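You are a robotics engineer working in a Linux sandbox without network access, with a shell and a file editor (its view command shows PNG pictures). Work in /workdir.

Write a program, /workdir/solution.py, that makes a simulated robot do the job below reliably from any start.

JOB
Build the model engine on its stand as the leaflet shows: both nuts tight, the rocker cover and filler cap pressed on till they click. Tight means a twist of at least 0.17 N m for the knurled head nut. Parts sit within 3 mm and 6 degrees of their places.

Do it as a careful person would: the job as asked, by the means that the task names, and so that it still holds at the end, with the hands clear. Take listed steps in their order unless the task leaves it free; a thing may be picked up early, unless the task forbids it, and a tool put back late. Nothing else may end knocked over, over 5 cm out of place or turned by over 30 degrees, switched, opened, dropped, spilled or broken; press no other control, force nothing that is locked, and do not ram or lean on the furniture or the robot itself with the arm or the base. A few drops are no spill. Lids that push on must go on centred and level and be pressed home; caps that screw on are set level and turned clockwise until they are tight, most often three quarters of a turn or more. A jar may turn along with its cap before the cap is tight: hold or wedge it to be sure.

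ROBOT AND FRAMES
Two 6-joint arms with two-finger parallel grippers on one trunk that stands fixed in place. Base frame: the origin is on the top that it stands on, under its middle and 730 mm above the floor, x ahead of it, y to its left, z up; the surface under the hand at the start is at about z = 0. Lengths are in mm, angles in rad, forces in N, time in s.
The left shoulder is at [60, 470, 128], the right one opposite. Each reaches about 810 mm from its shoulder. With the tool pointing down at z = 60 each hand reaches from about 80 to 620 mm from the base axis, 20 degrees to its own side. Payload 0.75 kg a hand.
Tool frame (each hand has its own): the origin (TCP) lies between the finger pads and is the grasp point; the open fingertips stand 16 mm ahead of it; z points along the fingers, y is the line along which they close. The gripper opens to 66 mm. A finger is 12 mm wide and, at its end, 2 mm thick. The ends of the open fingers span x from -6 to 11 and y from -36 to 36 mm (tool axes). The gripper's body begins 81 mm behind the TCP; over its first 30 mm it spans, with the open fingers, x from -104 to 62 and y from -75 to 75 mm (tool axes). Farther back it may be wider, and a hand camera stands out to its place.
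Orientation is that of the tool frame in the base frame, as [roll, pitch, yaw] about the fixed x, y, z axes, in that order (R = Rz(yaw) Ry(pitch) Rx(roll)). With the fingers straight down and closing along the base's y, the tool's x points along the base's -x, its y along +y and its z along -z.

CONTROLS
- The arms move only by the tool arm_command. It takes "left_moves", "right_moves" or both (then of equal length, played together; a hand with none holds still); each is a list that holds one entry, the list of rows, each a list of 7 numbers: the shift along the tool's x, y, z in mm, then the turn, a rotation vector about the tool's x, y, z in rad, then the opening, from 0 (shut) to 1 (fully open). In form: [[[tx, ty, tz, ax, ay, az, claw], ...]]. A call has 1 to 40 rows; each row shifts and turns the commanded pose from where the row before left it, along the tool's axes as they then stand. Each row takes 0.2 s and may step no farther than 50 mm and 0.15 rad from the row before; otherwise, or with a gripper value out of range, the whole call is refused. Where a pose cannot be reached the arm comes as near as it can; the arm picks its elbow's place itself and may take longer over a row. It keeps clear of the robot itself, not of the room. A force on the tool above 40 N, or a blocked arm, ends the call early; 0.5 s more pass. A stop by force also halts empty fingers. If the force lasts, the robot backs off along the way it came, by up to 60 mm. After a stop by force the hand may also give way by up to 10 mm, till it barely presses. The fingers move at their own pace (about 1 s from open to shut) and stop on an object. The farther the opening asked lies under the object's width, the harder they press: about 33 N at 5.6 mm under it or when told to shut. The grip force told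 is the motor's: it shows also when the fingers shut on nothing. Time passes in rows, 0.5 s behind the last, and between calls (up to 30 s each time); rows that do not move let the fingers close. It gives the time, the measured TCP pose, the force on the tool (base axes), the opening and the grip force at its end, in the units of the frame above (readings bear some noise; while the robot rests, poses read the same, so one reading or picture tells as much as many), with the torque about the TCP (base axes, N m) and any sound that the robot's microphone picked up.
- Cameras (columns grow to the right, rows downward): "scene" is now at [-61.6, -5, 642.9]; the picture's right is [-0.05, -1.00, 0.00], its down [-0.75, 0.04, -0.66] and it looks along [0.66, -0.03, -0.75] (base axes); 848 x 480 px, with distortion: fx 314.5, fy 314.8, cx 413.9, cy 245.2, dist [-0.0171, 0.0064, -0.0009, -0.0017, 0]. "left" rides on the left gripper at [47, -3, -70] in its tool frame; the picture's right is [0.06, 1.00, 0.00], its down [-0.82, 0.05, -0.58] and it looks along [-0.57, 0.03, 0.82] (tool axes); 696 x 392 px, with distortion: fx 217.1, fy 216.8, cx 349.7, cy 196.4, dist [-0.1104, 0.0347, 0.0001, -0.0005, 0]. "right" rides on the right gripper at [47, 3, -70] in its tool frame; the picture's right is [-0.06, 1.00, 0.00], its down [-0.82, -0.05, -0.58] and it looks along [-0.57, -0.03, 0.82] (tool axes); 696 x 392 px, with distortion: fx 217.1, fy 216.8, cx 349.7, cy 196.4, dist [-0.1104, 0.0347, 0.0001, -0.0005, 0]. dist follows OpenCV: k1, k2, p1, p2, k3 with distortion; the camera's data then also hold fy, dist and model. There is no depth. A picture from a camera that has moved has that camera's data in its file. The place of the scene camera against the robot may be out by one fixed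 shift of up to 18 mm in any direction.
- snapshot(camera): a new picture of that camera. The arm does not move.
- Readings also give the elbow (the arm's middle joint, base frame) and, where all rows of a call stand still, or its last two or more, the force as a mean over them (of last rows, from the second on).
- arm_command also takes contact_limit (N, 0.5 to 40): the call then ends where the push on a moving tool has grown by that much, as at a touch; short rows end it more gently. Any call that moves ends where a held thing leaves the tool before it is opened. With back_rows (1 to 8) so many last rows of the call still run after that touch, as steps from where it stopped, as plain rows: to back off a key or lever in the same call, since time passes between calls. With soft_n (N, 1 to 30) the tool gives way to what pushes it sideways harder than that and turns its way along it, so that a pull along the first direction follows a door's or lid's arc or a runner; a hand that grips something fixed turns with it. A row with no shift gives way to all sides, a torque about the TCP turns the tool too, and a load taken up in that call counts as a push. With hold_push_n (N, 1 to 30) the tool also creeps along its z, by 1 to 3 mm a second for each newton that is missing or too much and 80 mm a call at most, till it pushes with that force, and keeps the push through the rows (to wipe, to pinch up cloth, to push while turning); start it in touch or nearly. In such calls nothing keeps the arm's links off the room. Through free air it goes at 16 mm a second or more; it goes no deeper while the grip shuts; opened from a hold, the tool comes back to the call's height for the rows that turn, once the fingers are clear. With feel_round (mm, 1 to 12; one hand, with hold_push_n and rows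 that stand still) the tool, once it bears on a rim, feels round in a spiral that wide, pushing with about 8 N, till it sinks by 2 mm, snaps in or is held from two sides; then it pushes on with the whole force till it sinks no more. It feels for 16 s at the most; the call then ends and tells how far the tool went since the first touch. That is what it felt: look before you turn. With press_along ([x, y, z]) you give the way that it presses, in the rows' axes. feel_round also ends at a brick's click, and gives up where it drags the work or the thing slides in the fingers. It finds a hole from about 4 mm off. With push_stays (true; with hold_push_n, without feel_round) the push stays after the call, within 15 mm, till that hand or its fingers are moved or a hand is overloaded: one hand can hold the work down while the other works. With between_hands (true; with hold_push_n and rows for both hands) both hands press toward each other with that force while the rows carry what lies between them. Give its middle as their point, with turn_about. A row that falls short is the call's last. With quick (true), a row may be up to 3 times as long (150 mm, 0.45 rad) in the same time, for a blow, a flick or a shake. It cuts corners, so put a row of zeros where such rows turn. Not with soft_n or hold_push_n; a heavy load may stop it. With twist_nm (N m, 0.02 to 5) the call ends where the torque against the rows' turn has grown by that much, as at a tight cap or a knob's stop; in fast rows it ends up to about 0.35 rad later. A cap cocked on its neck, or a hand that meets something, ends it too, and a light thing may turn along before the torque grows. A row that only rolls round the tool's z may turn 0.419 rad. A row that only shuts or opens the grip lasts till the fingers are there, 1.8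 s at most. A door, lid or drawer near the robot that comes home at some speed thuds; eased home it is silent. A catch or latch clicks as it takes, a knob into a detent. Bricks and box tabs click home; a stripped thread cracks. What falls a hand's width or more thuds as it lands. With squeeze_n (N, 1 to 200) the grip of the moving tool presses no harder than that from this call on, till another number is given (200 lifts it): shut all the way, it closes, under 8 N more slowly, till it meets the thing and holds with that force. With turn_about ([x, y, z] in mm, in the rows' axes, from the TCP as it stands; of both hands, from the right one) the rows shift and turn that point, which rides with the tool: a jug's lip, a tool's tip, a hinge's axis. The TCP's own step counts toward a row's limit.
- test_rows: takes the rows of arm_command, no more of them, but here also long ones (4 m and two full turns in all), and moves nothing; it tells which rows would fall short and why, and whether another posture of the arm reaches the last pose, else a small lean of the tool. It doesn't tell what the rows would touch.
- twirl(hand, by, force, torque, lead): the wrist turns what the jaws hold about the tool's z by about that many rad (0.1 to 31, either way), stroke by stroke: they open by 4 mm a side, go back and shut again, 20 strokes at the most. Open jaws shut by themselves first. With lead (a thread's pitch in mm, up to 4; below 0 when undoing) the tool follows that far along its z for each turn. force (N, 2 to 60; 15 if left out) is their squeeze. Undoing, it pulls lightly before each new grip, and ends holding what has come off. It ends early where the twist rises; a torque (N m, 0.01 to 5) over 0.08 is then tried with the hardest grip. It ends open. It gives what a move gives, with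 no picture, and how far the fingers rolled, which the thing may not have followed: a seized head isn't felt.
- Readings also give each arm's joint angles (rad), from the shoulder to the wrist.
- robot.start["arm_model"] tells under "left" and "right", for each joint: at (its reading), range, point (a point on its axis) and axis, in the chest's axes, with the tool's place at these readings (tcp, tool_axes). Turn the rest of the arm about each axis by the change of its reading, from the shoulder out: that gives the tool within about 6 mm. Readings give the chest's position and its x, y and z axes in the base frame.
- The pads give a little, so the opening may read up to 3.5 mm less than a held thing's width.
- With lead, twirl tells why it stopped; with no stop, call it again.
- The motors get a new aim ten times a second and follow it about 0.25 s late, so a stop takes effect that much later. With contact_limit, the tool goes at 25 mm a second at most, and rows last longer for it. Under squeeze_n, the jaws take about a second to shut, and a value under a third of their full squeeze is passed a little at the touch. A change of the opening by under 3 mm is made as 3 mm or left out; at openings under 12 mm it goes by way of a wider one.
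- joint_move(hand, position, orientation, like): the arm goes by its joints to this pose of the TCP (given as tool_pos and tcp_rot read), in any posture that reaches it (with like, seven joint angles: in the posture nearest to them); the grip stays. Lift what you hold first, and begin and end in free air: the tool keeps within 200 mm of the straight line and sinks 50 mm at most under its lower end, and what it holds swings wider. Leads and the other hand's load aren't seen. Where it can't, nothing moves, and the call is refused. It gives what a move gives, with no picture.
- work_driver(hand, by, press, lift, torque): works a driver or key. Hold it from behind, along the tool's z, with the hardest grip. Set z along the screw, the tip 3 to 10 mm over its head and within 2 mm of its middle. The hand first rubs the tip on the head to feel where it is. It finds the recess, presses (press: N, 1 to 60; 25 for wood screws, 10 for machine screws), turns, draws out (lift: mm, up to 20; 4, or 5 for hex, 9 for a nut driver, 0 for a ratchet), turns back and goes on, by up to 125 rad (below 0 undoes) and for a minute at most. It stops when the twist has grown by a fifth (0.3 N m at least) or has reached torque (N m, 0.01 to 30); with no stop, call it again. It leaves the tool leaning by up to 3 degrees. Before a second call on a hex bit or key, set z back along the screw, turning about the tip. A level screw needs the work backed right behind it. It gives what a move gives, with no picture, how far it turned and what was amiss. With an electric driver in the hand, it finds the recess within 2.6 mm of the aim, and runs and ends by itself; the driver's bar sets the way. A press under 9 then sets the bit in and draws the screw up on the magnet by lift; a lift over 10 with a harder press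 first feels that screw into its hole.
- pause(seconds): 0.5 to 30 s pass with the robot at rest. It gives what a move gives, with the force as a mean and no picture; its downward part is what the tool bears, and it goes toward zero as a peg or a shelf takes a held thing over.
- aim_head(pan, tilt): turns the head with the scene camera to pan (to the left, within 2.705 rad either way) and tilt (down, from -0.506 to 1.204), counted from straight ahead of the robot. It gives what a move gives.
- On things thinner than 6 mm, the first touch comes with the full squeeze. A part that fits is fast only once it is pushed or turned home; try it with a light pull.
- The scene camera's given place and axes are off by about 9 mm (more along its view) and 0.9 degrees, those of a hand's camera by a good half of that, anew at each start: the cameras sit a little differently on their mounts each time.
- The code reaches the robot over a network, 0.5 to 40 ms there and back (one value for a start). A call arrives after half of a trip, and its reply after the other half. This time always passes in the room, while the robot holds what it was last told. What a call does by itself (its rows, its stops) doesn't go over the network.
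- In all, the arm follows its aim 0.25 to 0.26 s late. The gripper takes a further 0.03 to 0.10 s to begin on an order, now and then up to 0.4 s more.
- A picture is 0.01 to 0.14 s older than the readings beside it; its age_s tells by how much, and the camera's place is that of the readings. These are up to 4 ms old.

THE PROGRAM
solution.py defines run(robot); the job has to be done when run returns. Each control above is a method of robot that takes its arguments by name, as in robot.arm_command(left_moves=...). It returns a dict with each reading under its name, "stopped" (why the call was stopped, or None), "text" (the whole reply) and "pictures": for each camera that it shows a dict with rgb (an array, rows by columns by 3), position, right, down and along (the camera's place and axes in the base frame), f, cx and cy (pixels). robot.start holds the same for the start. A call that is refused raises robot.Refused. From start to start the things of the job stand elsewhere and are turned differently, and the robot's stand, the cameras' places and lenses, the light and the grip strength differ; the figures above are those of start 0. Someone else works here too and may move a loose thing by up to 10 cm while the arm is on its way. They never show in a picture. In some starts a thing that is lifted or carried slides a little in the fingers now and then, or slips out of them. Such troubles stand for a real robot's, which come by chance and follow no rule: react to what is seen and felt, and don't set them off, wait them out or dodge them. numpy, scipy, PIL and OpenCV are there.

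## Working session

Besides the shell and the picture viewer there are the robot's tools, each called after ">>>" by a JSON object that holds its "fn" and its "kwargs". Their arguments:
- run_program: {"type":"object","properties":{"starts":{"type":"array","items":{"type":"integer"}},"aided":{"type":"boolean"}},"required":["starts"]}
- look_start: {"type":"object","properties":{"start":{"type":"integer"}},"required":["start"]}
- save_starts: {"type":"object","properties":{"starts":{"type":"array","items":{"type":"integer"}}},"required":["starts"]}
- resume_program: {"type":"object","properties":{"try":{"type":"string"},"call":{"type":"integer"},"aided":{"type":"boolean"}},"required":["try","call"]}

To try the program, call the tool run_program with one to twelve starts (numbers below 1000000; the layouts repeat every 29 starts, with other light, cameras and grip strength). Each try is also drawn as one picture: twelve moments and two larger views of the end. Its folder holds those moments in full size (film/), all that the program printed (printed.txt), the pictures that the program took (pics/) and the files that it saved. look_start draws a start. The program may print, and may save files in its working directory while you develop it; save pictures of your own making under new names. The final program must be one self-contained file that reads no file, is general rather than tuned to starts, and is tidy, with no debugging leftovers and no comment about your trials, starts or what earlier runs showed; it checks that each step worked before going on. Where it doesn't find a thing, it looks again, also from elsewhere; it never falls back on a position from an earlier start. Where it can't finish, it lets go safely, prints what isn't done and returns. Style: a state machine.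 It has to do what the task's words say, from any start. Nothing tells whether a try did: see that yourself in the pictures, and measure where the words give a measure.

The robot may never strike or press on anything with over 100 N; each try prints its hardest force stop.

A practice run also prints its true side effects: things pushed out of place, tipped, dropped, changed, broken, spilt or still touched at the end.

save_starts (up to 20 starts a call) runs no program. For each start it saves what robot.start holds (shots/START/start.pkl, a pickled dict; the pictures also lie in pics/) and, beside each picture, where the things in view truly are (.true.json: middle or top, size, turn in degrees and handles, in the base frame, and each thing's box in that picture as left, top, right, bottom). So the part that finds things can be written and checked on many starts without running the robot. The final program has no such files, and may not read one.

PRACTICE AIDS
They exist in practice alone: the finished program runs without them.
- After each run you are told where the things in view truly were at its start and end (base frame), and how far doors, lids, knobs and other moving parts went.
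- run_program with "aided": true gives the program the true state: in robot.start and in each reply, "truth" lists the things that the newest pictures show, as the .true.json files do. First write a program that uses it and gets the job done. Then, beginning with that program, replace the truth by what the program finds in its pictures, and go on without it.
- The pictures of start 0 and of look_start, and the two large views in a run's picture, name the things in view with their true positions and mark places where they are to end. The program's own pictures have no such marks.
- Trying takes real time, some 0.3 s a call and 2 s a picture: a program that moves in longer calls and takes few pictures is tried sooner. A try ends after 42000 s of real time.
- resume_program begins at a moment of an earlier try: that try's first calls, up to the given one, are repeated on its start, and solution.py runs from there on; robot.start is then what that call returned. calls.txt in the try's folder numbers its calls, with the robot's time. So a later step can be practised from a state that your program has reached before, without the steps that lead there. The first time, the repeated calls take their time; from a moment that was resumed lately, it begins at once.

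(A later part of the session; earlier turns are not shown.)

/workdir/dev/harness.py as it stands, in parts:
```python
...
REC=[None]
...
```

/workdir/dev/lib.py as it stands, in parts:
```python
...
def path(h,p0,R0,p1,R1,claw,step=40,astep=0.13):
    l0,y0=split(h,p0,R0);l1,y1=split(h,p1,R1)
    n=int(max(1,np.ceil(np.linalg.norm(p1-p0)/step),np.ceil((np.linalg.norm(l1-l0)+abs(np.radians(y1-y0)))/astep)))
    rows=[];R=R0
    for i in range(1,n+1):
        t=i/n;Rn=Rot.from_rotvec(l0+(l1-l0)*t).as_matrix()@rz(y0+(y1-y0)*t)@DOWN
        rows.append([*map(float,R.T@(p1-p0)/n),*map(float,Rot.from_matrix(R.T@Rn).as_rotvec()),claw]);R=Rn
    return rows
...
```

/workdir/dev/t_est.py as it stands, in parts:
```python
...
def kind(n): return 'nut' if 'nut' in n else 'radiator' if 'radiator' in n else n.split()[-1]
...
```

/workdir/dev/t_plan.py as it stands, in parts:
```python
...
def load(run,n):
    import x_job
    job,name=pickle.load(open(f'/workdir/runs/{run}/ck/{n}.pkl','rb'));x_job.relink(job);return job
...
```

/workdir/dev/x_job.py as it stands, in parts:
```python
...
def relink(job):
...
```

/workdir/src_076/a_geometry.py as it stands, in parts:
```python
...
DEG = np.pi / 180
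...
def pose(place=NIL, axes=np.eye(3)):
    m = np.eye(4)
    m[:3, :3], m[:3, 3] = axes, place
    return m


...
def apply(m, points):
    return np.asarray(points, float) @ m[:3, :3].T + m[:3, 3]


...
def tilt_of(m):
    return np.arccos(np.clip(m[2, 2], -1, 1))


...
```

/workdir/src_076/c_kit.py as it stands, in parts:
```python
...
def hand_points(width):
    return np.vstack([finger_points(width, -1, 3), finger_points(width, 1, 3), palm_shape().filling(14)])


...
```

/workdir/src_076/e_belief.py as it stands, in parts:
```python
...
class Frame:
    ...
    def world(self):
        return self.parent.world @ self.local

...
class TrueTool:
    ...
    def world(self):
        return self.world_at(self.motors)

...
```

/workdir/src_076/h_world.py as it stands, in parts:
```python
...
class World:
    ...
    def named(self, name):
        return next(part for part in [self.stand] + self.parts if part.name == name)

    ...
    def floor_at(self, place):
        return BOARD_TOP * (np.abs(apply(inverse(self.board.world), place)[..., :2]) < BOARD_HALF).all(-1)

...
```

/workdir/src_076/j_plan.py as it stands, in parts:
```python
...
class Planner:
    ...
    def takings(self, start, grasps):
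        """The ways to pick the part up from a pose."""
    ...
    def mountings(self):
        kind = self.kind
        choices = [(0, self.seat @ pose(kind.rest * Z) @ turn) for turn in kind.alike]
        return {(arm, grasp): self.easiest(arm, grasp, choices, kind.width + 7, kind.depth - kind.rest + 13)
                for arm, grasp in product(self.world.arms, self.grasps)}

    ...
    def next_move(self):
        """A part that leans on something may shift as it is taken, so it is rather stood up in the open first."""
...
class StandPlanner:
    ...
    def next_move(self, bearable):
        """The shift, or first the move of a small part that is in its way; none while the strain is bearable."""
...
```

>>> {"fn": "run_program", "kwargs": {"starts": [526,523], "aided": true}}

```text
start 526: the program ran to its end; ended at 1064 s after 1013 calls; force stops 0; side effects: none; picture: runs/079_start526/film.png
truly, at the start (base frame, mm): engine display stand middle [352.0, -36.0, 70.0], turned -89.0 degrees; model engine block middle [462.0, 103.0, 30.0], turned -102.0 degrees; model piston middle [540.0, 292.0, 12.0], turned -35.0 degrees; model piston middle [202.0, -86.0, 21.0], turned 20.0 degrees; model piston middle [259.0, 329.0, 21.0], turned -45.0 degrees; model piston middle [505.0, 253.0, 21.0], turned 89.0 degrees; model head gasket middle [380.0, 168.0, 19.0], turned -89.0 degrees; model cylinder head middle [453.0, -248.0, 28.0], turned -89.0 degrees; model air cleaner middle [425.0, -430.0, 16.0], turned 118.0 degrees; model exhaust stack middle [296.0, -247.0, 39.0], turned -60.0 degrees; model radiator core middle [438.0, 286.0, 54.0], turned -89.0 degrees; model oil filter middle [206.0, 268.0, 26.0], turned 94.0 degrees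; knurled head nut middle [225.0, 2.0, 16.0], turned 129.0 degrees; knurled head nut middle [204.0, 80.0, 16.0], turned -25.0 degrees; model rocker cover middle [205.0, -304.0, 21.0], turned 104.0 degrees; model filler cap middle [358.0, -244.0, 16.0], turned -55.0 degrees
truly, at the end (base frame, mm): engine display stand middle [351.0, -35.0, 70.0], turned -89.0 degrees; model engine block middle [350.0, -44.0, 74.0], turned -89.0 degrees; model head gasket middle [350.0, -44.0, 96.0], turned -89.0 degrees; model cylinder head middle [354.0, -44.0, 116.0], turned -89.0 degrees; model air cleaner middle [394.0, -43.0, 134.0], turned -13.0 degrees; model exhaust stack middle [313.0, -72.0, 143.0], turned -50.0 degrees; model radiator core middle [349.0, 54.0, 70.0], turned -89.0 degrees; model oil filter middle [308.0, 8.0, 42.0], turned -10.0 degrees; knurled head nut middle [352.0, -99.0, 124.0], turned 46.0 degrees; knurled head nut middle [350.0, 13.0, 124.0], turned -15.0 degrees; model rocker cover middle [351.0, -44.0, 129.0], turned 91.0 degrees; model filler cap middle [351.0, -44.0, 141.0], turned -39.0 degrees; silicone tub middle [647.0, 443.0, 50.0], turned -76.0 degrees; yellow resin bottle middle [677.0, -477.0, 63.0], turned -98.0 degrees; engine project board middle [352.0, -44.0, 12.0], turned -89.0 degrees; teal resin bottle middle [647.0, -572.0, 63.0], turned -118.0 degrees
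LEFT [] the rocker cover is out of reach

start 523: the program ran to its end; ended at 1144 s after 987 calls; force stops 0; side effects: none; picture: runs/079_start523/film.png
truly, at the start (base frame, mm): engine display stand middle [362.0, -39.0, 70.0], turned -90.0 degrees; model engine block middle [477.0, 165.0, 30.0], turned -90.0 degrees; model piston middle [538.0, 208.0, 12.0], turned 149.0 degrees; model piston middle [246.0, 354.0, 10.0], turned 3.0 degrees; model piston middle [462.0, 353.0, 10.0], turned 179.0 degrees; model piston middle [206.0, 103.0, 21.0], turned -42.0 degrees; model head gasket middle [392.0, 165.0, 19.0], turned -90.0 degrees; model cylinder head middle [461.0, -252.0, 28.0], turned -90.0 degrees; model air cleaner middle [353.0, -255.0, 18.0], turned 146.0 degrees; model exhaust stack middle [335.0, -387.0, 39.0], turned -18.0 degrees; model radiator core middle [452.0, 283.0, 54.0], turned -90.0 degrees; model oil filter middle [288.0, 197.0, 26.0], turned 82.0 degrees; knurled head nut middle [242.0, -359.0, 16.0], turned 175.0 degrees; knurled head nut middle [380.0, -359.0, 16.0], turned -161.0 degrees; model rocker cover middle [234.0, -62.0, 21.0], turned -122.0 degrees; model filler cap middle [500.0, -445.0, 7.0], turned -148.0 degrees
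truly, at the end (base frame, mm): engine display stand middle [362.0, -36.0, 70.0], turned -88.0 degrees; model engine block middle [363.0, -44.0, 74.0], turned -88.0 degrees; model head gasket middle [362.0, -44.0, 96.0], turned -88.0 degrees; model cylinder head middle [366.0, -43.0, 116.0], turned -88.0 degrees; model air cleaner middle [406.0, -42.0, 134.0], turned 117.0 degrees; model exhaust stack middle [325.0, -72.0, 143.0], turned 30.0 degrees; model radiator core middle [359.0, 53.0, 70.0], turned -88.0 degrees; model oil filter middle [319.0, 6.0, 42.0], turned -55.0 degrees; knurled head nut middle [360.0, 12.0, 124.0], turned -159.0 degrees; knurled head nut middle [364.0, -100.0, 124.0], turned -123.0 degrees; model rocker cover middle [362.0, -43.0, 129.0], turned -88.0 degrees; model filler cap middle [362.0, -43.0, 141.0], turned -176.0 degrees; silicone tub middle [647.0, 443.0, 50.0], turned -76.0 degrees; yellow resin bottle middle [677.0, -477.0, 63.0], turned -98.0 degrees; engine project board middle [362.0, -47.0, 12.0], turned -90.0 degrees; teal resin bottle middle [647.0, -572.0, 63.0], turned -118.0 degrees
LEFT []
```

```bash
cd /workdir && cp sol_076.py solution.py; d=$(ls -d runs/*_start526 | tail -1); echo $d; grep -E "ADOPT rocker|move rocker|Setback|PICK rocker|CHOOSE rocker" $d/log.txt | cut -c1-190; grep -o -E "^  \[[0-9]+\] look .| cover:[0-9.,!]+" $d/log.txt | tr -d '\n' | sed 's/  \[/\n[/g' | grep cover | awk 'NR<6 || NR%6==0' | tr '\n' ' '; grep tighten\ \\[ runs/079*/log.txt | cut -c1-150
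```

```text
runs/079_start526
  ADOPT rocker cover 0.77 True me [ 207.7 -311.9   15.1] z6.6 y-74.7 T4.9 | true [205.0, -304.0, 21.0] [9.0, 33.0] y104.0 T0
== [813] t=920 real=2203 CHOOSE rocker cover 
Setback: the rocker cover is out of reach
  ADOPT rocker cover 0.76 True me [ 207.1 -304.    16.4] z8.0 y-74.5 T5.9 | true [205.0, -304.0, 21.0] [9.0, 33.0] y104.0 T0
== [873] t=928 real=2215 CHOOSE rocker cover 
== [880] t=928 real=2217 PICK rocker cover me [ 207.1 -304.    16.4] z8.0 y-74.5 T5.9 | true [205.0, -304.0, 21.0] [9.0, 33.0] y104.0 T0
   move rocker cover right cost 1.1 mounts True lean [6, 0] goal [349.3 -41.2 116.8] T0
[29] look s cover:120,0.84,0.9 [69] look s cover:120,0.86,0.6 [97] look s cover:120,0.85,0.6 [102] look s cover:120,0.85,0.5 [130] look s cover:120,0.86,0.5 [158] look s cover:120,0.86,0.3 [373] look s cover:120,0.86,0.2 [564] look s cover:120,0.87,0.2 [891] look r cover:89,0.90,0.5 [908] look r cover:90,0.88,0.6 [931] look r cover:56,0.87,0.7 [952] look r cover:81,0.92,1.1 [981] look r cover:47,0.91,2.1 [1003] look r cover:51,0.98,0.8 runs/079_start523/log.txt:   tighten [0.0, 0.12, 0.01, 0.14, 0.19, 0.24, 0.26]
runs/079_start523/log.txt:   tighten [0.0, 0.18, 0.23, 0.22, 0.26, 0.27]
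runs/079_start526/log.txt:   tighten [0.0, -0.04, 0.12, 0.2, 0.27, 0.26]
runs/079_start526/log.txt:   tighten [0.0, 0.13, 0.2, 0.23, 0.27]
```

```bash
cd /workdir; cat > /tmp/w.py <<'E'
import sys;sys.path[:0]=['/workdir/dev','/workdir/src']
from x_job import *
import harness
class Fake:
    def test_rows(s,**k): return {'text':'every row is in reach'}
harness.REC[0]=Fake()
for n in (813,873):
    try: job,name=pickle.load(open(f'/workdir/runs/079_start526/ck/{n}.pkl','rb'))
    except FileNotFoundError: continue
    relink(job);w=job.world;p=w.named('rocker cover');h=w.named('head')
    print(n,p.world[:3,3],'tilt',round(tilt_of(p.world)/DEG,1),p.world[2,:3]*57,'head',h.world[:3,3],round(tilt_of(h.world)/DEG,1))
    P=Planner(w,p,h.world@pose(p.kind.seats[0]))
    print(' mountings',[round(c,1) for c,_ in P.mountings.values()]);print(' takings',[round(m.cost,1) for m in P.takings(p.world,P.grasps)])
    g=P.grasps[0];pts=apply(p.world@g.tool,hand_points(g.opening));print(' lowest tip over floor',(pts[:,2]-w.floor_at(pts)).min())
    print(' next',P.next_move().cost)
E
python3 /tmp/w.py; grep -n -B3 -A32 "def poses\|def attitudes\|def restings" src/i_finding.py | head -5; grep -n "edge_near" src/*.py
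```

```text
813 [ 213.3 -311.2   -3.5] tilt 5.5 [ 3.6  4.  56.7] head [349.3 -41.5  96.7] 0.3
 mountings [inf, np.float64(2.0), np.float64(2.5), np.float64(0.7), np.float64(0.5), np.float64(0.7), np.float64(0.5), np.float64(0.7), np.float64(0.5), np.float64(0.5), np.float64(0.7), np.float64(0.5), np.float64(0.7), np.float64(0.5), np.float64(0.7), np.float64(0.5), np.float64(0.6), np.float64(0.6)]
 takings []
 lowest tip over floor -8.146071070458794
 next inf
873 [ 208.  -304.2    8. ] tilt 5.9 [ 2.3  5.4 56.7] head [349.4 -41.2  96.8] 0.2
 mountings [inf, np.float64(2.0), np.float64(2.4), np.float64(0.7), np.float64(0.5), np.float64(0.7), np.float64(0.5), np.float64(0.7), np.float64(0.5), np.float64(0.5), np.float64(0.7), np.float64(0.5), np.float64(0.7), np.float64(0.5), np.float64(0.7), np.float64(0.5), np.float64(0.6), np.float64(0.6)]
 takings [np.float64(0.6), np.float64(0.6), np.float64(0.6), np.float64(0.5), np.float64(0.7), np.float64(0.5), np.float64(0.8), np.float64(0.5), np.float64(0.9)]
 lowest tip over floor 4.01512288936131
 next 1.0769186028223334
133-        ray = self.eye[:3, :3] @ self.picture.rays(pixel)[0]
134-        return self.eye[:3, 3] + ray * (height - self.eye[2, 3]) / min(ray[2], -0.01)
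135-
136:    def attitudes(self, kind, place):
137-        """The ways in which a part may rest near a place: axes, how firmly they are known, and how likely."""
src/h_world.py:159:    def edge_near(self, place):
src/i_finding.py:145:        out, beyond = self.world.edge_near(place)
src/j_plan.py:368:        before, after = (np.array([self.world.edge_near(point)[1] for point in apply(end, self.SUPPORTS)])
```

```bash
cd /workdir && cmp solution.py sol_076.py && echo final-in-place
```

```text
final-in-place
```

>>> {"fn": "run_program", "kwargs": {"starts": [512,513,514,515,516,535,540,542,552,553,556,557], "aided": false}}

```text
start 512: the program ran to its end; ended at 1128 s after 1001 calls; force stops 0; side effects: none; picture: runs/080_start512/film.png
truly, at the start (base frame, mm): engine display stand middle [343.0, -35.0, 70.0], turned -90.0 degrees; model engine block middle [460.0, 181.0, 30.0], turned -94.0 degrees; model piston middle [321.0, 363.0, 10.0], turned -179.0 degrees; model piston middle [237.0, 47.0, 21.0], turned 92.0 degrees; model piston middle [281.0, 312.0, 21.0], turned -112.0 degrees; model piston middle [205.0, 11.0, 21.0], turned -70.0 degrees; model head gasket middle [374.0, 168.0, 19.0], turned -90.0 degrees; model cylinder head middle [440.0, -249.0, 28.0], turned -90.0 degrees; model air cleaner middle [332.0, -419.0, 18.0], turned -113.0 degrees; model exhaust stack middle [437.0, -401.0, 39.0], turned 8.0 degrees; model radiator core middle [434.0, 286.0, 54.0], turned -90.0 degrees; model oil filter middle [199.0, 231.0, 26.0], turned 52.0 degrees; knurled head nut middle [198.0, 59.0, 16.0], turned 108.0 degrees; knurled head nut middle [267.0, -352.0, 16.0], turned 5.0 degrees; model rocker cover middle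 [340.0, -223.0, 21.0], turned -90.0 degrees; model filler cap middle [212.0, -313.0, 16.0], turned 72.0 degrees
truly, at the end (base frame, mm): engine display stand middle [346.0, -39.0, 70.0], turned -93.0 degrees; model engine block middle [346.0, -48.0, 74.0], turned 87.0 degrees; model head gasket middle [345.0, -48.0, 96.0], turned -93.0 degrees; model cylinder head middle [349.0, -48.0, 116.0], turned -93.0 degrees; model air cleaner middle [389.0, -50.0, 134.0], turned -100.0 degrees; model exhaust stack middle [306.0, -73.0, 143.0], turned 48.0 degrees; model radiator core middle [350.0, 49.0, 70.0], turned -93.0 degrees; model oil filter middle [306.0, 7.0, 42.0], turned 123.0 degrees; knurled head nut middle [348.0, 8.0, 124.0], turned 104.0 degrees; knurled head nut middle [342.0, -103.0, 124.0], turned -38.0 degrees; model rocker cover middle [345.0, -48.0, 129.0], turned 87.0 degrees; model filler cap middle [345.0, -48.0, 141.0], turned 99.0 degrees; silicone tub middle [647.0, 443.0, 50.0], turned -76.0 degrees; engine project board middle [343.0, -43.0, 12.0], turned -90.0 degrees; yellow resin bottle middle [677.0, -477.0, 63.0], turned -98.0 degrees; teal resin bottle middle [647.0, -572.0, 63.0], turned -118.0 degrees
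The engine is built.

start 513: the program ran to its end; ended at 1122 s after 993 calls; force stops 0; side effects: none; picture: runs/080_start513/film.png
truly, at the start (base frame, mm): engine display stand middle [379.0, -38.0, 70.0], turned 56.0 degrees; model engine block middle [477.0, 165.0, 30.0], turned -90.0 degrees; model piston middle [259.0, 175.0, 21.0], turned 180.0 degrees; model piston middle [539.0, 221.0, 12.0], turned -175.0 degrees; model piston middle [203.0, -25.0, 21.0], turned 168.0 degrees; model piston middle [266.0, 331.0, 21.0], turned 100.0 degrees; model head gasket middle [392.0, 165.0, 19.0], turned -90.0 degrees; model cylinder head middle [461.0, -252.0, 28.0], turned -90.0 degrees; model air cleaner middle [441.0, -407.0, 18.0], turned -77.0 degrees; model exhaust stack middle [171.0, -297.0, 9.0], turned -92.0 degrees; model radiator core middle [452.0, 283.0, 54.0], turned -90.0 degrees; model oil filter middle [416.0, 320.0, 26.0], turned 92.0 degrees; knurled head nut middle [366.0, -405.0, 16.0], turned 72.0 degrees; knurled head nut middle [353.0, -277.0, 16.0], turned 120.0 degrees; model rocker cover middle [291.0, -324.0, 21.0], turned -89.0 degrees; model filler cap middle [214.0, -62.0, 16.0], turned 36.0 degrees
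truly, at the end (base frame, mm): engine display stand middle [345.0, -34.0, 70.0], turned 62.0 degrees; model engine block middle [348.0, -27.0, 74.0], turned 62.0 degrees; model head gasket middle [349.0, -28.0, 96.0], turned -118.0 degrees; model cylinder head middle [346.0, -26.0, 116.0], turned 62.0 degrees; model air cleaner middle [310.0, -7.0, 134.0], turned -104.0 degrees; model exhaust stack middle [396.0, -21.0, 143.0], turned -144.0 degrees; model radiator core middle [303.0, -112.0, 70.0], turned -118.0 degrees; model oil filter middle [361.0, -93.0, 42.0], turned 77.0 degrees; knurled head nut middle [375.0, 22.0, 124.0], turned 93.0 degrees; knurled head nut middle [322.0, -76.0, 124.0], turned 152.0 degrees; model rocker cover middle [349.0, -28.0, 129.0], turned -118.0 degrees; model filler cap middle [349.0, -28.0, 141.0], turned -82.0 degrees; silicone tub middle [647.0, 443.0, 50.0], turned -76.0 degrees; yellow resin bottle middle [677.0, -477.0, 63.0], turned -98.0 degrees; teal resin bottle middle [647.0, -572.0, 63.0], turned -118.0 degrees; engine project board middle [362.0, -47.0, 12.0], turned -90.0 degrees
The engine is built.

start 514: the program ran to its end; ended at 1199 s after 1080 calls; force stops 0; side effects: none; picture: runs/080_start514/film.png
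truly, at the start (base frame, mm): engine display stand middle [362.0, -35.0, 70.0], turned 53.0 degrees; model engine block middle [477.0, 165.0, 30.0], turned -90.0 degrees; model piston middle [295.0, 194.0, 21.0], turned 15.0 degrees; model piston middle [330.0, 316.0, 21.0], turned -111.0 degrees; model piston middle [242.0, 214.0, 21.0], turned -127.0 degrees; model piston middle [317.0, 238.0, 21.0], turned 104.0 degrees; model head gasket middle [392.0, 165.0, 19.0], turned -90.0 degrees; model cylinder head middle [461.0, -252.0, 28.0], turned -90.0 degrees; model air cleaner middle [508.0, -354.0, 18.0], turned 170.0 degrees; model exhaust stack middle [282.0, -368.0, 39.0], turned -84.0 degrees; model radiator core middle [452.0, 283.0, 54.0], turned -90.0 degrees; model oil filter middle [203.0, 2.0, 26.0], turned 72.0 degrees; knurled head nut middle [222.0, -366.0, 16.0], turned 96.0 degrees; knurled head nut middle [343.0, -404.0, 16.0], turned 133.0 degrees; model rocker cover middle [475.0, -440.0, 19.0], turned -92.0 degrees; model filler cap middle [382.0, -318.0, 16.0], turned -62.0 degrees
truly, at the end (base frame, mm): engine display stand middle [313.0, -19.0, 70.0], turned 55.0 degrees; model engine block middle [318.0, -12.0, 74.0], turned 55.0 degrees; model head gasket middle [317.0, -12.0, 96.0], turned -125.0 degrees; model cylinder head middle [315.0, -10.0, 116.0], turned 55.0 degrees; model air cleaner middle [282.0, 13.0, 134.0], turned -121.0 degrees; model exhaust stack middle [365.0, -11.0, 143.0], turned -44.0 degrees; model radiator core middle [262.0, -92.0, 70.0], turned -125.0 degrees; model oil filter middle [323.0, -79.0, 42.0], turned -67.0 degrees; knurled head nut middle [286.0, -58.0, 124.0], turned 129.0 degrees; knurled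 head nut middle [350.0, 33.0, 124.0], turned -172.0 degrees; model rocker cover middle [318.0, -13.0, 129.0], turned 55.0 degrees; model filler cap middle [318.0, -13.0, 141.0], turned -6.0 degrees; yellow resin bottle middle [677.0, -477.0, 63.0], turned -98.0 degrees; teal resin bottle middle [647.0, -572.0, 63.0], turned -118.0 degrees; silicone tub middle [647.0, 443.0, 50.0], turned -76.0 degrees; engine project board middle [362.0, -47.0, 12.0], turned -90.0 degrees
The engine is built.

start 515: the program ran to its end; ended at 1085 s after 986 calls; force stops 0; side effects: none; picture: runs/080_start515/film.png
truly, at the start (base frame, mm): engine display stand middle [280.0, -39.0, 70.0], turned -23.0 degrees; model engine block middle [458.0, 161.0, 30.0], turned -88.0 degrees; model piston middle [411.0, 320.0, 21.0], turned 144.0 degrees; model piston middle [346.0, 293.0, 21.0], turned 3.0 degrees; model piston middle [236.0, 267.0, 21.0], turned -137.0 degrees; model piston middle [246.0, 96.0, 21.0], turned -65.0 degrees; model head gasket middle [373.0, 158.0, 19.0], turned -88.0 degrees; model cylinder head middle [454.0, -256.0, 28.0], turned -88.0 degrees; model air cleaner middle [505.0, -368.0, 18.0], turned -154.0 degrees; model exhaust stack middle [350.0, -278.0, 39.0], turned 97.0 degrees; model radiator core middle [430.0, 278.0, 54.0], turned -88.0 degrees; model oil filter middle [266.0, 352.0, 17.0], turned -85.0 degrees; knurled head nut middle [284.0, -280.0, 16.0], turned -111.0 degrees; knurled head nut middle [189.0, -314.0, 10.0], turned -69.0 degrees; model rocker cover middle [334.0, -431.0, 21.0], turned 156.0 degrees; model filler cap middle [299.0, -351.0, 16.0], turned 57.0 degrees
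truly, at the end (base frame, mm): engine display stand middle [278.0, -40.0, 70.0], turned -19.0 degrees; model engine block middle [286.0, -44.0, 74.0], turned 161.0 degrees; model piston middle [321.0, -56.0, 83.0], turned 141.0 degrees; model piston middle [298.0, -48.0, 75.0], turned -3.0 degrees; model piston middle [251.0, -31.0, 82.0], turned -110.0 degrees; model piston middle [274.0, -40.0, 76.0], turned -40.0 degrees; model head gasket middle [285.0, -43.0, 96.0], turned -19.0 degrees; model cylinder head middle [287.0, -39.0, 116.0], turned -19.0 degrees; model air cleaner middle [300.0, -1.0, 134.0], turned -135.0 degrees; model exhaust stack middle [299.0, -88.0, 143.0], turned 123.0 degrees; model radiator core middle [195.0, -11.0, 70.0], turned -19.0 degrees; model oil filter middle [223.0, -65.0, 42.0], turned -136.0 degrees; knurled head nut middle [233.0, -24.0, 124.0], turned -80.0 degrees; knurled head nut middle [339.0, -62.0, 124.0], turned 66.0 degrees; model rocker cover middle [285.0, -43.0, 129.0], turned 161.0 degrees; model filler cap middle [285.0, -43.0, 141.0], turned 113.0 degrees
The engine is built.

start 516: the program ran to its end; ended at 1177 s after 949 calls; force stops 0; side effects: none; picture: runs/080_start516/film.png
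truly, at the start (base frame, mm): engine display stand middle [288.0, -28.0, 70.0], turned 17.0 degrees; model engine block middle [477.0, 165.0, 30.0], turned -90.0 degrees; model piston middle [500.0, 317.0, 21.0], turned 53.0 degrees; model piston middle [441.0, 332.0, 21.0], turned 116.0 degrees; model piston middle [258.0, 94.0, 21.0], turned 180.0 degrees; model piston middle [508.0, 267.0, 21.0], turned -147.0 degrees; model head gasket middle [392.0, 165.0, 19.0], turned -90.0 degrees; model cylinder head middle [461.0, -252.0, 28.0], turned -90.0 degrees; model air cleaner middle [214.0, -343.0, 18.0], turned -113.0 degrees; model exhaust stack middle [383.0, -252.0, 39.0], turned 49.0 degrees; model radiator core middle [452.0, 283.0, 54.0], turned -90.0 degrees; model oil filter middle [208.0, 164.0, 26.0], turned -113.0 degrees; knurled head nut middle [269.0, -141.0, 16.0], turned 92.0 degrees; knurled head nut middle [470.0, -400.0, 16.0], turned 117.0 degrees; model rocker cover middle [340.0, -387.0, 21.0], turned 16.0 degrees; model filler cap middle [490.0, -359.0, 16.0], turned -177.0 degrees
truly, at the end (base frame, mm): engine display stand middle [292.0, -35.0, 70.0], turned 16.0 degrees; model engine block middle [301.0, -34.0, 74.0], turned -164.0 degrees; model piston middle [313.0, -30.0, 76.0], turned -90.0 degrees; model piston middle [289.0, -37.0, 75.0], turned 177.0 degrees; model piston middle [265.0, -44.0, 83.0], turned -104.0 degrees; model piston middle [337.0, -24.0, 82.0], turned -109.0 degrees; model head gasket middle [300.0, -34.0, 96.0], turned -164.0 degrees; model cylinder head middle [299.0, -30.0, 116.0], turned 16.0 degrees; model air cleaner middle [288.0, 9.0, 134.0], turned -52.0 degrees; model exhaust stack middle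 [338.0, -63.0, 143.0], turned 76.0 degrees; model radiator core middle [207.0, -60.0, 70.0], turned 16.0 degrees; model oil filter middle [262.0, -88.0, 42.0], turned -82.0 degrees; knurled head nut middle [246.0, -48.0, 124.0], turned -149.0 degrees; knurled head nut middle [354.0, -18.0, 124.0], turned 162.0 degrees; model rocker cover middle [300.0, -34.0, 129.0], turned 16.0 degrees; model filler cap middle [300.0, -34.0, 141.0], turned -142.0 degrees
The engine is built.

start 535: the program ran to its end; ended at 961 s after 1260 calls; force stops 0; side effects: none; picture: runs/080_start535/film.png
truly, at the start (base frame, mm): engine display stand middle [207.0, -33.0, 68.0], turned -168.0 degrees; model engine block middle [472.0, 165.0, 30.0], turned -91.0 degrees; model piston middle [222.0, 209.0, 21.0], turned 7.0 degrees; model piston middle [378.0, 1.0, 21.0], turned 76.0 degrees; model piston middle [238.0, 84.0, 21.0], turned 61.0 degrees; model piston middle [216.0, 271.0, 21.0], turned 18.0 degrees; model head gasket middle [387.0, 167.0, 19.0], turned -91.0 degrees; model cylinder head middle [446.0, -251.0, 28.0], turned -91.0 degrees; model air cleaner middle [499.0, -370.0, 18.0], turned -10.0 degrees; model exhaust stack middle [298.0, -344.0, 39.0], turned -35.0 degrees; model radiator core middle [450.0, 284.0, 54.0], turned -91.0 degrees; model oil filter middle [370.0, 70.0, 26.0], turned 15.0 degrees; knurled head nut middle [426.0, -406.0, 16.0], turned 161.0 degrees; knurled head nut middle [258.0, -389.0, 16.0], turned -164.0 degrees; model rocker cover middle [346.0, -224.0, 21.0], turned -91.0 degrees; model filler cap middle [292.0, -170.0, 16.0], turned 129.0 degrees
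truly, at the end (base frame, mm): engine display stand middle [207.0, -40.0, 68.0], turned -170.0 degrees; model engine block middle [200.0, -42.0, 72.0], turned 10.0 degrees; model piston middle [212.0, -40.0, 73.0], turned 77.0 degrees; model piston middle [162.0, -48.0, 81.0], turned -62.0 degrees; model piston middle [187.0, -44.0, 73.0], turned 87.0 degrees; model piston middle [236.0, -36.0, 82.0], turned 74.0 degrees; model head gasket middle [199.0, -42.0, 94.0], turned 10.0 degrees; model cylinder head middle [200.0, -45.0, 114.0], turned -170.0 degrees; model air cleaner middle [206.0, -85.0, 132.0], turned -1.0 degrees; model exhaust stack middle [165.0, -9.0, 140.0], turned 25.0 degrees; model radiator core middle [295.0, -24.0, 70.0], turned 10.0 degrees; model oil filter middle [243.0, 9.0, 41.0], turned 11.0 degrees; knurled head nut middle [143.0, -52.0, 121.0], turned -144.0 degrees; knurled head nut middle [253.0, -32.0, 123.0], turned -135.0 degrees; model rocker cover middle [199.0, -42.0, 127.0], turned -170.0 degrees; model filler cap middle [199.0, -42.0, 139.0], turned 170.0 degrees
The engine is built.

start 540: the program ran to its end; ended at 282 s after 376 calls; force stops 0; side effects: none; picture: runs/080_start540/film.png
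truly, at the start (base frame, mm): engine display stand middle [357.0, -45.0, 70.0], turned 3.0 degrees; model engine block middle [462.0, 170.0, 30.0], turned -90.0 degrees; model piston middle [352.0, 281.0, 21.0], turned -96.0 degrees; model piston middle [217.0, -25.0, 21.0], turned 81.0 degrees; model piston middle [295.0, 203.0, 21.0], turned -116.0 degrees; model piston middle [284.0, 79.0, 21.0], turned 31.0 degrees; model head gasket middle [377.0, 170.0, 19.0], turned -90.0 degrees; model cylinder head middle [444.0, -247.0, 28.0], turned -90.0 degrees; model air cleaner middle [328.0, -330.0, 18.0], turned 18.0 degrees; model exhaust stack middle [501.0, -355.0, 39.0], turned 95.0 degrees; model radiator core middle [437.0, 288.0, 54.0], turned -90.0 degrees; model oil filter middle [210.0, 170.0, 26.0], turned -51.0 degrees; knurled head nut middle [345.0, -181.0, 16.0], turned -42.0 degrees; knurled head nut middle [281.0, -206.0, 16.0], turned -67.0 degrees; model rocker cover middle [306.0, -426.0, 20.0], turned -16.0 degrees; model filler cap middle [436.0, -376.0, 16.0], turned 12.0 degrees
truly, at the end (base frame, mm): engine display stand middle [345.0, -53.0, 70.0], turned -4.0 degrees; model engine block middle [462.0, 170.0, 30.0], turned -90.0 degrees; model piston middle [352.0, 281.0, 21.0], turned -96.0 degrees; model piston middle [217.0, -25.0, 21.0], turned 81.0 degrees; model piston middle [295.0, 203.0, 21.0], turned -116.0 degrees; model piston middle [284.0, 79.0, 21.0], turned 31.0 degrees; model head gasket middle [377.0, 170.0, 19.0], turned -90.0 degrees; model cylinder head middle [444.0, -247.0, 28.0], turned -90.0 degrees; model air cleaner middle [328.0, -330.0, 18.0], turned 18.0 degrees; model exhaust stack middle [501.0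, -355.0, 39.0], turned 95.0 degrees; model radiator core middle [256.0, -47.0, 70.0], turned -4.0 degrees; model oil filter middle [285.0, 173.0, 19.0], turned -79.0 degrees; knurled head nut middle [345.0, -181.0, 16.0], turned -42.0 degrees; knurled head nut middle [281.0, -206.0, 16.0], turned -67.0 degrees; model rocker cover middle [305.0, -427.0, 20.0], turned -16.0 degrees; model filler cap middle [436.0, -376.0, 16.0], turned 12.0 degrees
Setback: the oil filter is out of reach
Setback: the oil filter is out of reach
Setback: the oil filter is out of reach
Setback: the oil filter is out of reach
Setback: the oil filter is out of reach
Setback: the oil filter is out of reach
Given up (the oil filter is out of reach). Not done: oil filter, block, piston, piston, piston, piston, gasket, head, nut, nut, rocker cover, filler cap, exhaust stack, air cleaner

start 542: the program ran to its end; ended at 1162 s after 1005 calls; force stops 0; side effects: none; picture: runs/080_start542/film.png
truly, at the start (base frame, mm): engine display stand middle [379.0, -39.0, 70.0], turned 56.0 degrees; model engine block middle [477.0, 165.0, 30.0], turned -90.0 degrees; model piston middle [259.0, 175.0, 21.0], turned 180.0 degrees; model piston middle [540.0, 221.0, 12.0], turned -175.0 degrees; model piston middle [203.0, -25.0, 21.0], turned 168.0 degrees; model piston middle [266.0, 331.0, 21.0], turned 100.0 degrees; model head gasket middle [392.0, 165.0, 19.0], turned -90.0 degrees; model cylinder head middle [461.0, -252.0, 28.0], turned -90.0 degrees; model air cleaner middle [441.0, -407.0, 18.0], turned -77.0 degrees; model exhaust stack middle [171.0, -297.0, 9.0], turned -92.0 degrees; model radiator core middle [452.0, 283.0, 54.0], turned -90.0 degrees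; model oil filter middle [416.0, 320.0, 26.0], turned 92.0 degrees; knurled head nut middle [366.0, -405.0, 16.0], turned 72.0 degrees; knurled head nut middle [353.0, -277.0, 16.0], turned 120.0 degrees; model rocker cover middle [291.0, -324.0, 21.0], turned -89.0 degrees; model filler cap middle [214.0, -62.0, 16.0], turned 36.0 degrees
truly, at the end (base frame, mm): engine display stand middle [349.0, -38.0, 70.0], turned 65.0 degrees; model engine block middle [352.0, -30.0, 74.0], turned 65.0 degrees; model head gasket middle [352.0, -30.0, 96.0], turned -115.0 degrees; model cylinder head middle [350.0, -29.0, 116.0], turned 65.0 degrees; model air cleaner middle [313.0, -11.0, 134.0], turned -102.0 degrees; model exhaust stack middle [400.0, -21.0, 143.0], turned -131.0 degrees; model radiator core middle [311.0, -118.0, 70.0], turned -115.0 degrees; model oil filter middle [368.0, -96.0, 42.0], turned 80.0 degrees; knurled head nut middle [376.0, 20.0, 124.0], turned 83.0 degrees; knurled head nut middle [328.0, -81.0, 124.0], turned 156.0 degrees; model rocker cover middle [353.0, -31.0, 129.0], turned -115.0 degrees; model filler cap middle [353.0, -31.0, 141.0], turned -34.0 degrees; silicone tub middle [647.0, 443.0, 50.0], turned -76.0 degrees; yellow resin bottle middle [677.0, -477.0, 63.0], turned -98.0 degrees; teal resin bottle middle [647.0, -572.0, 63.0], turned -118.0 degrees; engine project board middle [362.0, -47.0, 12.0], turned -90.0 degrees
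The engine is built.

start 552: the program ran to its end; ended at 1133 s after 994 calls; force stops 0; side effects: none; picture: runs/080_start552/film.png
truly, at the start (base frame, mm): engine display stand middle [362.0, -39.0, 70.0], turned -90.0 degrees; model engine block middle [477.0, 165.0, 30.0], turned -90.0 degrees; model piston middle [537.0, 209.0, 12.0], turned 149.0 degrees; model piston middle [245.0, 355.0, 10.0], turned 3.0 degrees; model piston middle [462.0, 353.0, 10.0], turned 179.0 degrees; model piston middle [206.0, 103.0, 21.0], turned -42.0 degrees; model head gasket middle [392.0, 165.0, 19.0], turned -90.0 degrees; model cylinder head middle [461.0, -252.0, 28.0], turned -90.0 degrees; model air cleaner middle [353.0, -255.0, 18.0], turned 146.0 degrees; model exhaust stack middle [335.0, -387.0, 39.0], turned -18.0 degrees; model radiator core middle [452.0, 283.0, 54.0], turned -90.0 degrees; model oil filter middle [288.0, 197.0, 26.0], turned 82.0 degrees; knurled head nut middle [242.0, -359.0, 16.0], turned 175.0 degrees; knurled head nut middle [380.0, -359.0, 16.0], turned -161.0 degrees; model rocker cover middle [234.0, -62.0, 21.0], turned -122.0 degrees; model filler cap middle [500.0, -445.0, 7.0], turned -148.0 degrees
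truly, at the end (base frame, mm): engine display stand middle [365.0, -34.0, 70.0], turned -85.0 degrees; model engine block middle [365.0, -42.0, 74.0], turned 95.0 degrees; model head gasket middle [365.0, -42.0, 96.0], turned -85.0 degrees; model cylinder head middle [369.0, -42.0, 116.0], turned -85.0 degrees; model air cleaner middle [410.0, -39.0, 134.0], turned 137.0 degrees; model exhaust stack middle [330.0, -73.0, 143.0], turned 32.0 degrees; model radiator core middle [358.0, 54.0, 70.0], turned -85.0 degrees; model oil filter middle [320.0, 6.0, 42.0], turned -49.0 degrees; knurled head nut middle [361.0, 14.0, 124.0], turned -159.0 degrees; knurled head nut middle [370.0, -98.0, 124.0], turned -118.0 degrees; model rocker cover middle [366.0, -42.0, 129.0], turned -85.0 degrees; model filler cap middle [366.0, -42.0, 141.0], turned -24.0 degrees; silicone tub middle [647.0, 443.0, 50.0], turned -76.0 degrees; engine project board middle [362.0, -47.0, 12.0], turned -90.0 degrees; yellow resin bottle middle [677.0, -477.0, 63.0], turned -98.0 degrees; teal resin bottle middle [647.0, -572.0, 63.0], turned -118.0 degrees
The engine is built.

start 553: the program ran to its end; ended at 1208 s after 1309 calls; force stops 0; side effects: none; picture: runs/080_start553/film.png
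truly, at the start (base frame, mm): engine display stand middle [261.0, -163.0, 69.0], turned -6.0 degrees; model engine block middle [477.0, 165.0, 30.0], turned -90.0 degrees; model piston middle [207.0, 18.0, 21.0], turned 165.0 degrees; model piston middle [232.0, -45.0, 21.0], turned -72.0 degrees; model piston middle [223.0, 285.0, 21.0], turned -176.0 degrees; model piston middle [271.0, 306.0, 21.0], turned 178.0 degrees; model head gasket middle [392.0, 165.0, 19.0], turned -90.0 degrees; model cylinder head middle [461.0, -252.0, 28.0], turned -90.0 degrees; model air cleaner middle [295.0, -361.0, 18.0], turned 63.0 degrees; model exhaust stack middle [387.0, -274.0, 39.0], turned 19.0 degrees; model radiator core middle [452.0, 283.0, 54.0], turned -90.0 degrees; model oil filter middle [264.0, 108.0, 26.0], turned 72.0 degrees; knurled head nut middle [396.0, -458.0, 7.0], turned -106.0 degrees; knurled head nut middle [336.0, -281.0, 16.0], turned 149.0 degrees; model rocker cover middle [210.0, -301.0, 21.0], turned -17.0 degrees; model filler cap middle [470.0, -378.0, 16.0], turned 121.0 degrees
truly, at the end (base frame, mm): engine display stand middle [236.0, -124.0, 69.0], turned -29.0 degrees; model engine block middle [242.0, -128.0, 73.0], turned -29.0 degrees; model head gasket middle [242.0, -128.0, 95.0], turned 151.0 degrees; model cylinder head middle [244.0, -125.0, 115.0], turned -29.0 degrees; model air cleaner middle [262.0, -90.0, 133.0], turned 109.0 degrees; model exhaust stack middle [247.0, -175.0, 142.0], turned 62.0 degrees; model radiator core middle [158.0, -81.0, 67.0], turned -29.0 degrees; model oil filter middle [178.0, -139.0, 39.0], turned 88.0 degrees; knurled head nut middle [291.0, -155.0, 124.0], turned -120.0 degrees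; knurled head nut middle [193.0, -101.0, 122.0], turned -176.0 degrees; model rocker cover middle [242.0, -128.0, 128.0], turned 151.0 degrees; model filler cap middle [241.0, -128.0, 140.0], turned -179.0 degrees; silicone tub middle [647.0, 443.0, 50.0], turned -76.0 degrees; yellow resin bottle middle [677.0, -477.0, 63.0], turned -98.0 degrees; teal resin bottle middle [647.0, -572.0, 63.0], turned -118.0 degrees; engine project board middle [362.0, -47.0, 12.0], turned -90.0 degrees
The engine is built.

start 556: the program ran to its end; ended at 1138 s after 1125 calls; force stops 0; side effects: none; picture: runs/080_start556/film.png
truly, at the start (base frame, mm): engine display stand middle [259.0, -91.0, 69.0], turned -170.0 degrees; model engine block middle [433.0, -74.0, 30.0], turned 77.0 degrees; model piston middle [517.0, 294.0, 21.0], turned -101.0 degrees; model piston middle [374.0, 61.0, 21.0], turned -173.0 degrees; model piston middle [235.0, 20.0, 21.0], turned -78.0 degrees; model piston middle [243.0, 217.0, 21.0], turned 91.0 degrees; model head gasket middle [392.0, 165.0, 19.0], turned -90.0 degrees; model cylinder head middle [461.0, -252.0, 28.0], turned -90.0 degrees; model air cleaner middle [265.0, -386.0, 18.0], turned -114.0 degrees; model exhaust stack middle [382.0, -416.0, 39.0], turned -176.0 degrees; model radiator core middle [452.0, 283.0, 54.0], turned -90.0 degrees; model oil filter middle [302.0, 279.0, 26.0], turned 116.0 degrees; knurled head nut middle [247.0, 140.0, 16.0], turned -87.0 degrees; knurled head nut middle [517.0, -371.0, 16.0], turned 173.0 degrees; model rocker cover middle [269.0, -221.0, 21.0], turned 137.0 degrees; model filler cap middle [223.0, -332.0, 16.0], turned 22.0 degrees
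truly, at the end (base frame, mm): engine display stand middle [247.0, -75.0, 68.0], turned 171.0 degrees; model engine block middle [240.0, -73.0, 73.0], turned -9.0 degrees; model head gasket middle [238.0, -74.0, 95.0], turned 171.0 degrees; model cylinder head middle [238.0, -77.0, 115.0], turned 171.0 degrees; model air cleaner middle [232.0, -116.0, 132.0], turned -37.0 degrees; model exhaust stack middle [217.0, -31.0, 141.0], turned -117.0 degrees; model radiator core middle [335.0, -88.0, 70.0], turned -9.0 degrees; model oil filter middle [297.0, -40.0, 42.0], turned 79.0 degrees; knurled head nut middle [294.0, -82.0, 123.0], turned -101.0 degrees; knurled head nut middle [183.0, -64.0, 122.0], turned 140.0 degrees; model rocker cover middle [238.0, -73.0, 128.0], turned -9.0 degrees; model filler cap middle [238.0, -73.0, 139.0], turned 58.0 degrees; yellow resin bottle middle [677.0, -477.0, 63.0], turned -98.0 degrees; teal resin bottle middle [647.0, -572.0, 63.0], turned -118.0 degrees; silicone tub middle [647.0, 443.0, 50.0], turned -76.0 degrees; engine project board middle [362.0, -47.0, 12.0], turned -90.0 degrees
Setback: the head is out of reach
The engine is built.

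start 557: the program ran to its end; ended at 1303 s after 1180 calls; force stops 0; side effects: none; picture: runs/080_start557/film.png
truly, at the start (base frame, mm): engine display stand middle [334.0, -77.0, 70.0], turned -161.0 degrees; model engine block middle [477.0, 165.0, 30.0], turned -90.0 degrees; model piston middle [299.0, 362.0, 10.0], turned -180.0 degrees; model piston middle [552.0, 320.0, 10.0], turned -92.0 degrees; model piston middle [226.0, 147.0, 21.0], turned 65.0 degrees; model piston middle [321.0, 77.0, 21.0], turned -141.0 degrees; model head gasket middle [392.0, 165.0, 19.0], turned -90.0 degrees; model cylinder head middle [461.0, -252.0, 28.0], turned -90.0 degrees; model air cleaner middle [353.0, -308.0, 18.0], turned 86.0 degrees; model exhaust stack middle [222.0, -313.0, 39.0], turned 44.0 degrees; model radiator core middle [452.0, 283.0, 54.0], turned -90.0 degrees; model oil filter middle [228.0, 214.0, 26.0], turned 6.0 degrees; knurled head nut middle [270.0, -232.0, 16.0], turned 149.0 degrees; knurled head nut middle [418.0, -409.0, 16.0], turned -89.0 degrees; model rocker cover middle [308.0, -404.0, 21.0], turned -69.0 degrees; model filler cap middle [252.0, -396.0, 16.0], turned 131.0 degrees
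truly, at the end (base frame, mm): engine display stand middle [315.0, -54.0, 70.0], turned 176.0 degrees; model engine block middle [306.0, -53.0, 74.0], turned -4.0 degrees; model piston middle [294.0, -52.0, 75.0], turned -63.0 degrees; model piston middle [269.0, -50.0, 82.0], turned 85.0 degrees; model piston middle [344.0, -56.0, 82.0], turned 108.0 degrees; model piston middle [319.0, -54.0, 76.0], turned -140.0 degrees; model head gasket middle [306.0, -54.0, 96.0], turned 176.0 degrees; model cylinder head middle [306.0, -57.0, 116.0], turned 177.0 degrees; model air cleaner middle [304.0, -97.0, 134.0], turned 157.0 degrees; model exhaust stack middle [281.0, -14.0, 143.0], turned 70.0 degrees; model radiator core middle [404.0, -60.0, 70.0], turned -4.0 degrees; model oil filter middle [362.0, -15.0, 42.0], turned -11.0 degrees; knurled head nut middle [363.0, -57.0, 124.0], turned 154.0 degrees; knurled head nut middle [251.0, -50.0, 124.0], turned 0.0 degrees; model rocker cover middle [306.0, -54.0, 129.0], turned -3.0 degrees; model filler cap middle [306.0, -54.0, 141.0], turned -172.0 degrees
The engine is built.
```

```bash
cd /workdir; cmp solution.py sol_076.py && echo same; ls runs | tail -15; cat runs/080_start540/printed.txt; wc -l src/*.py
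```

```text
same
078_start526
079_start523
079_start526
080_start512
080_start513
080_start514
080_start515
080_start516
080_start535
080_start540
080_start542
080_start552
080_start553
080_start556
080_start557
Setback: the oil filter is out of reach
Setback: the oil filter is out of reach
Setback: the oil filter is out of reach
Setback: the oil filter is out of reach
Setback: the oil filter is out of reach
Setback: the oil filter is out of reach
Given up (the oil filter is out of reach). Not done: oil filter, block, piston, piston, piston, piston, gasket, head, nut, nut, rocker cover, filler cap, exhaust stack, air cleaner
   112 src/a_geometry.py
   131 src/b_shape.py
   449 src/c_kit.py
    51 src/d_linkage.py
   166 src/e_belief.py
   189 src/f_picture.py
   219 src/g_arm.py
   163 src/h_world.py
   259 src/i_finding.py
   398 src/j_plan.py
   205 src/k_scout.py
   476 src/l_handling.py
   194 src/m_job.py
  3012 total
```

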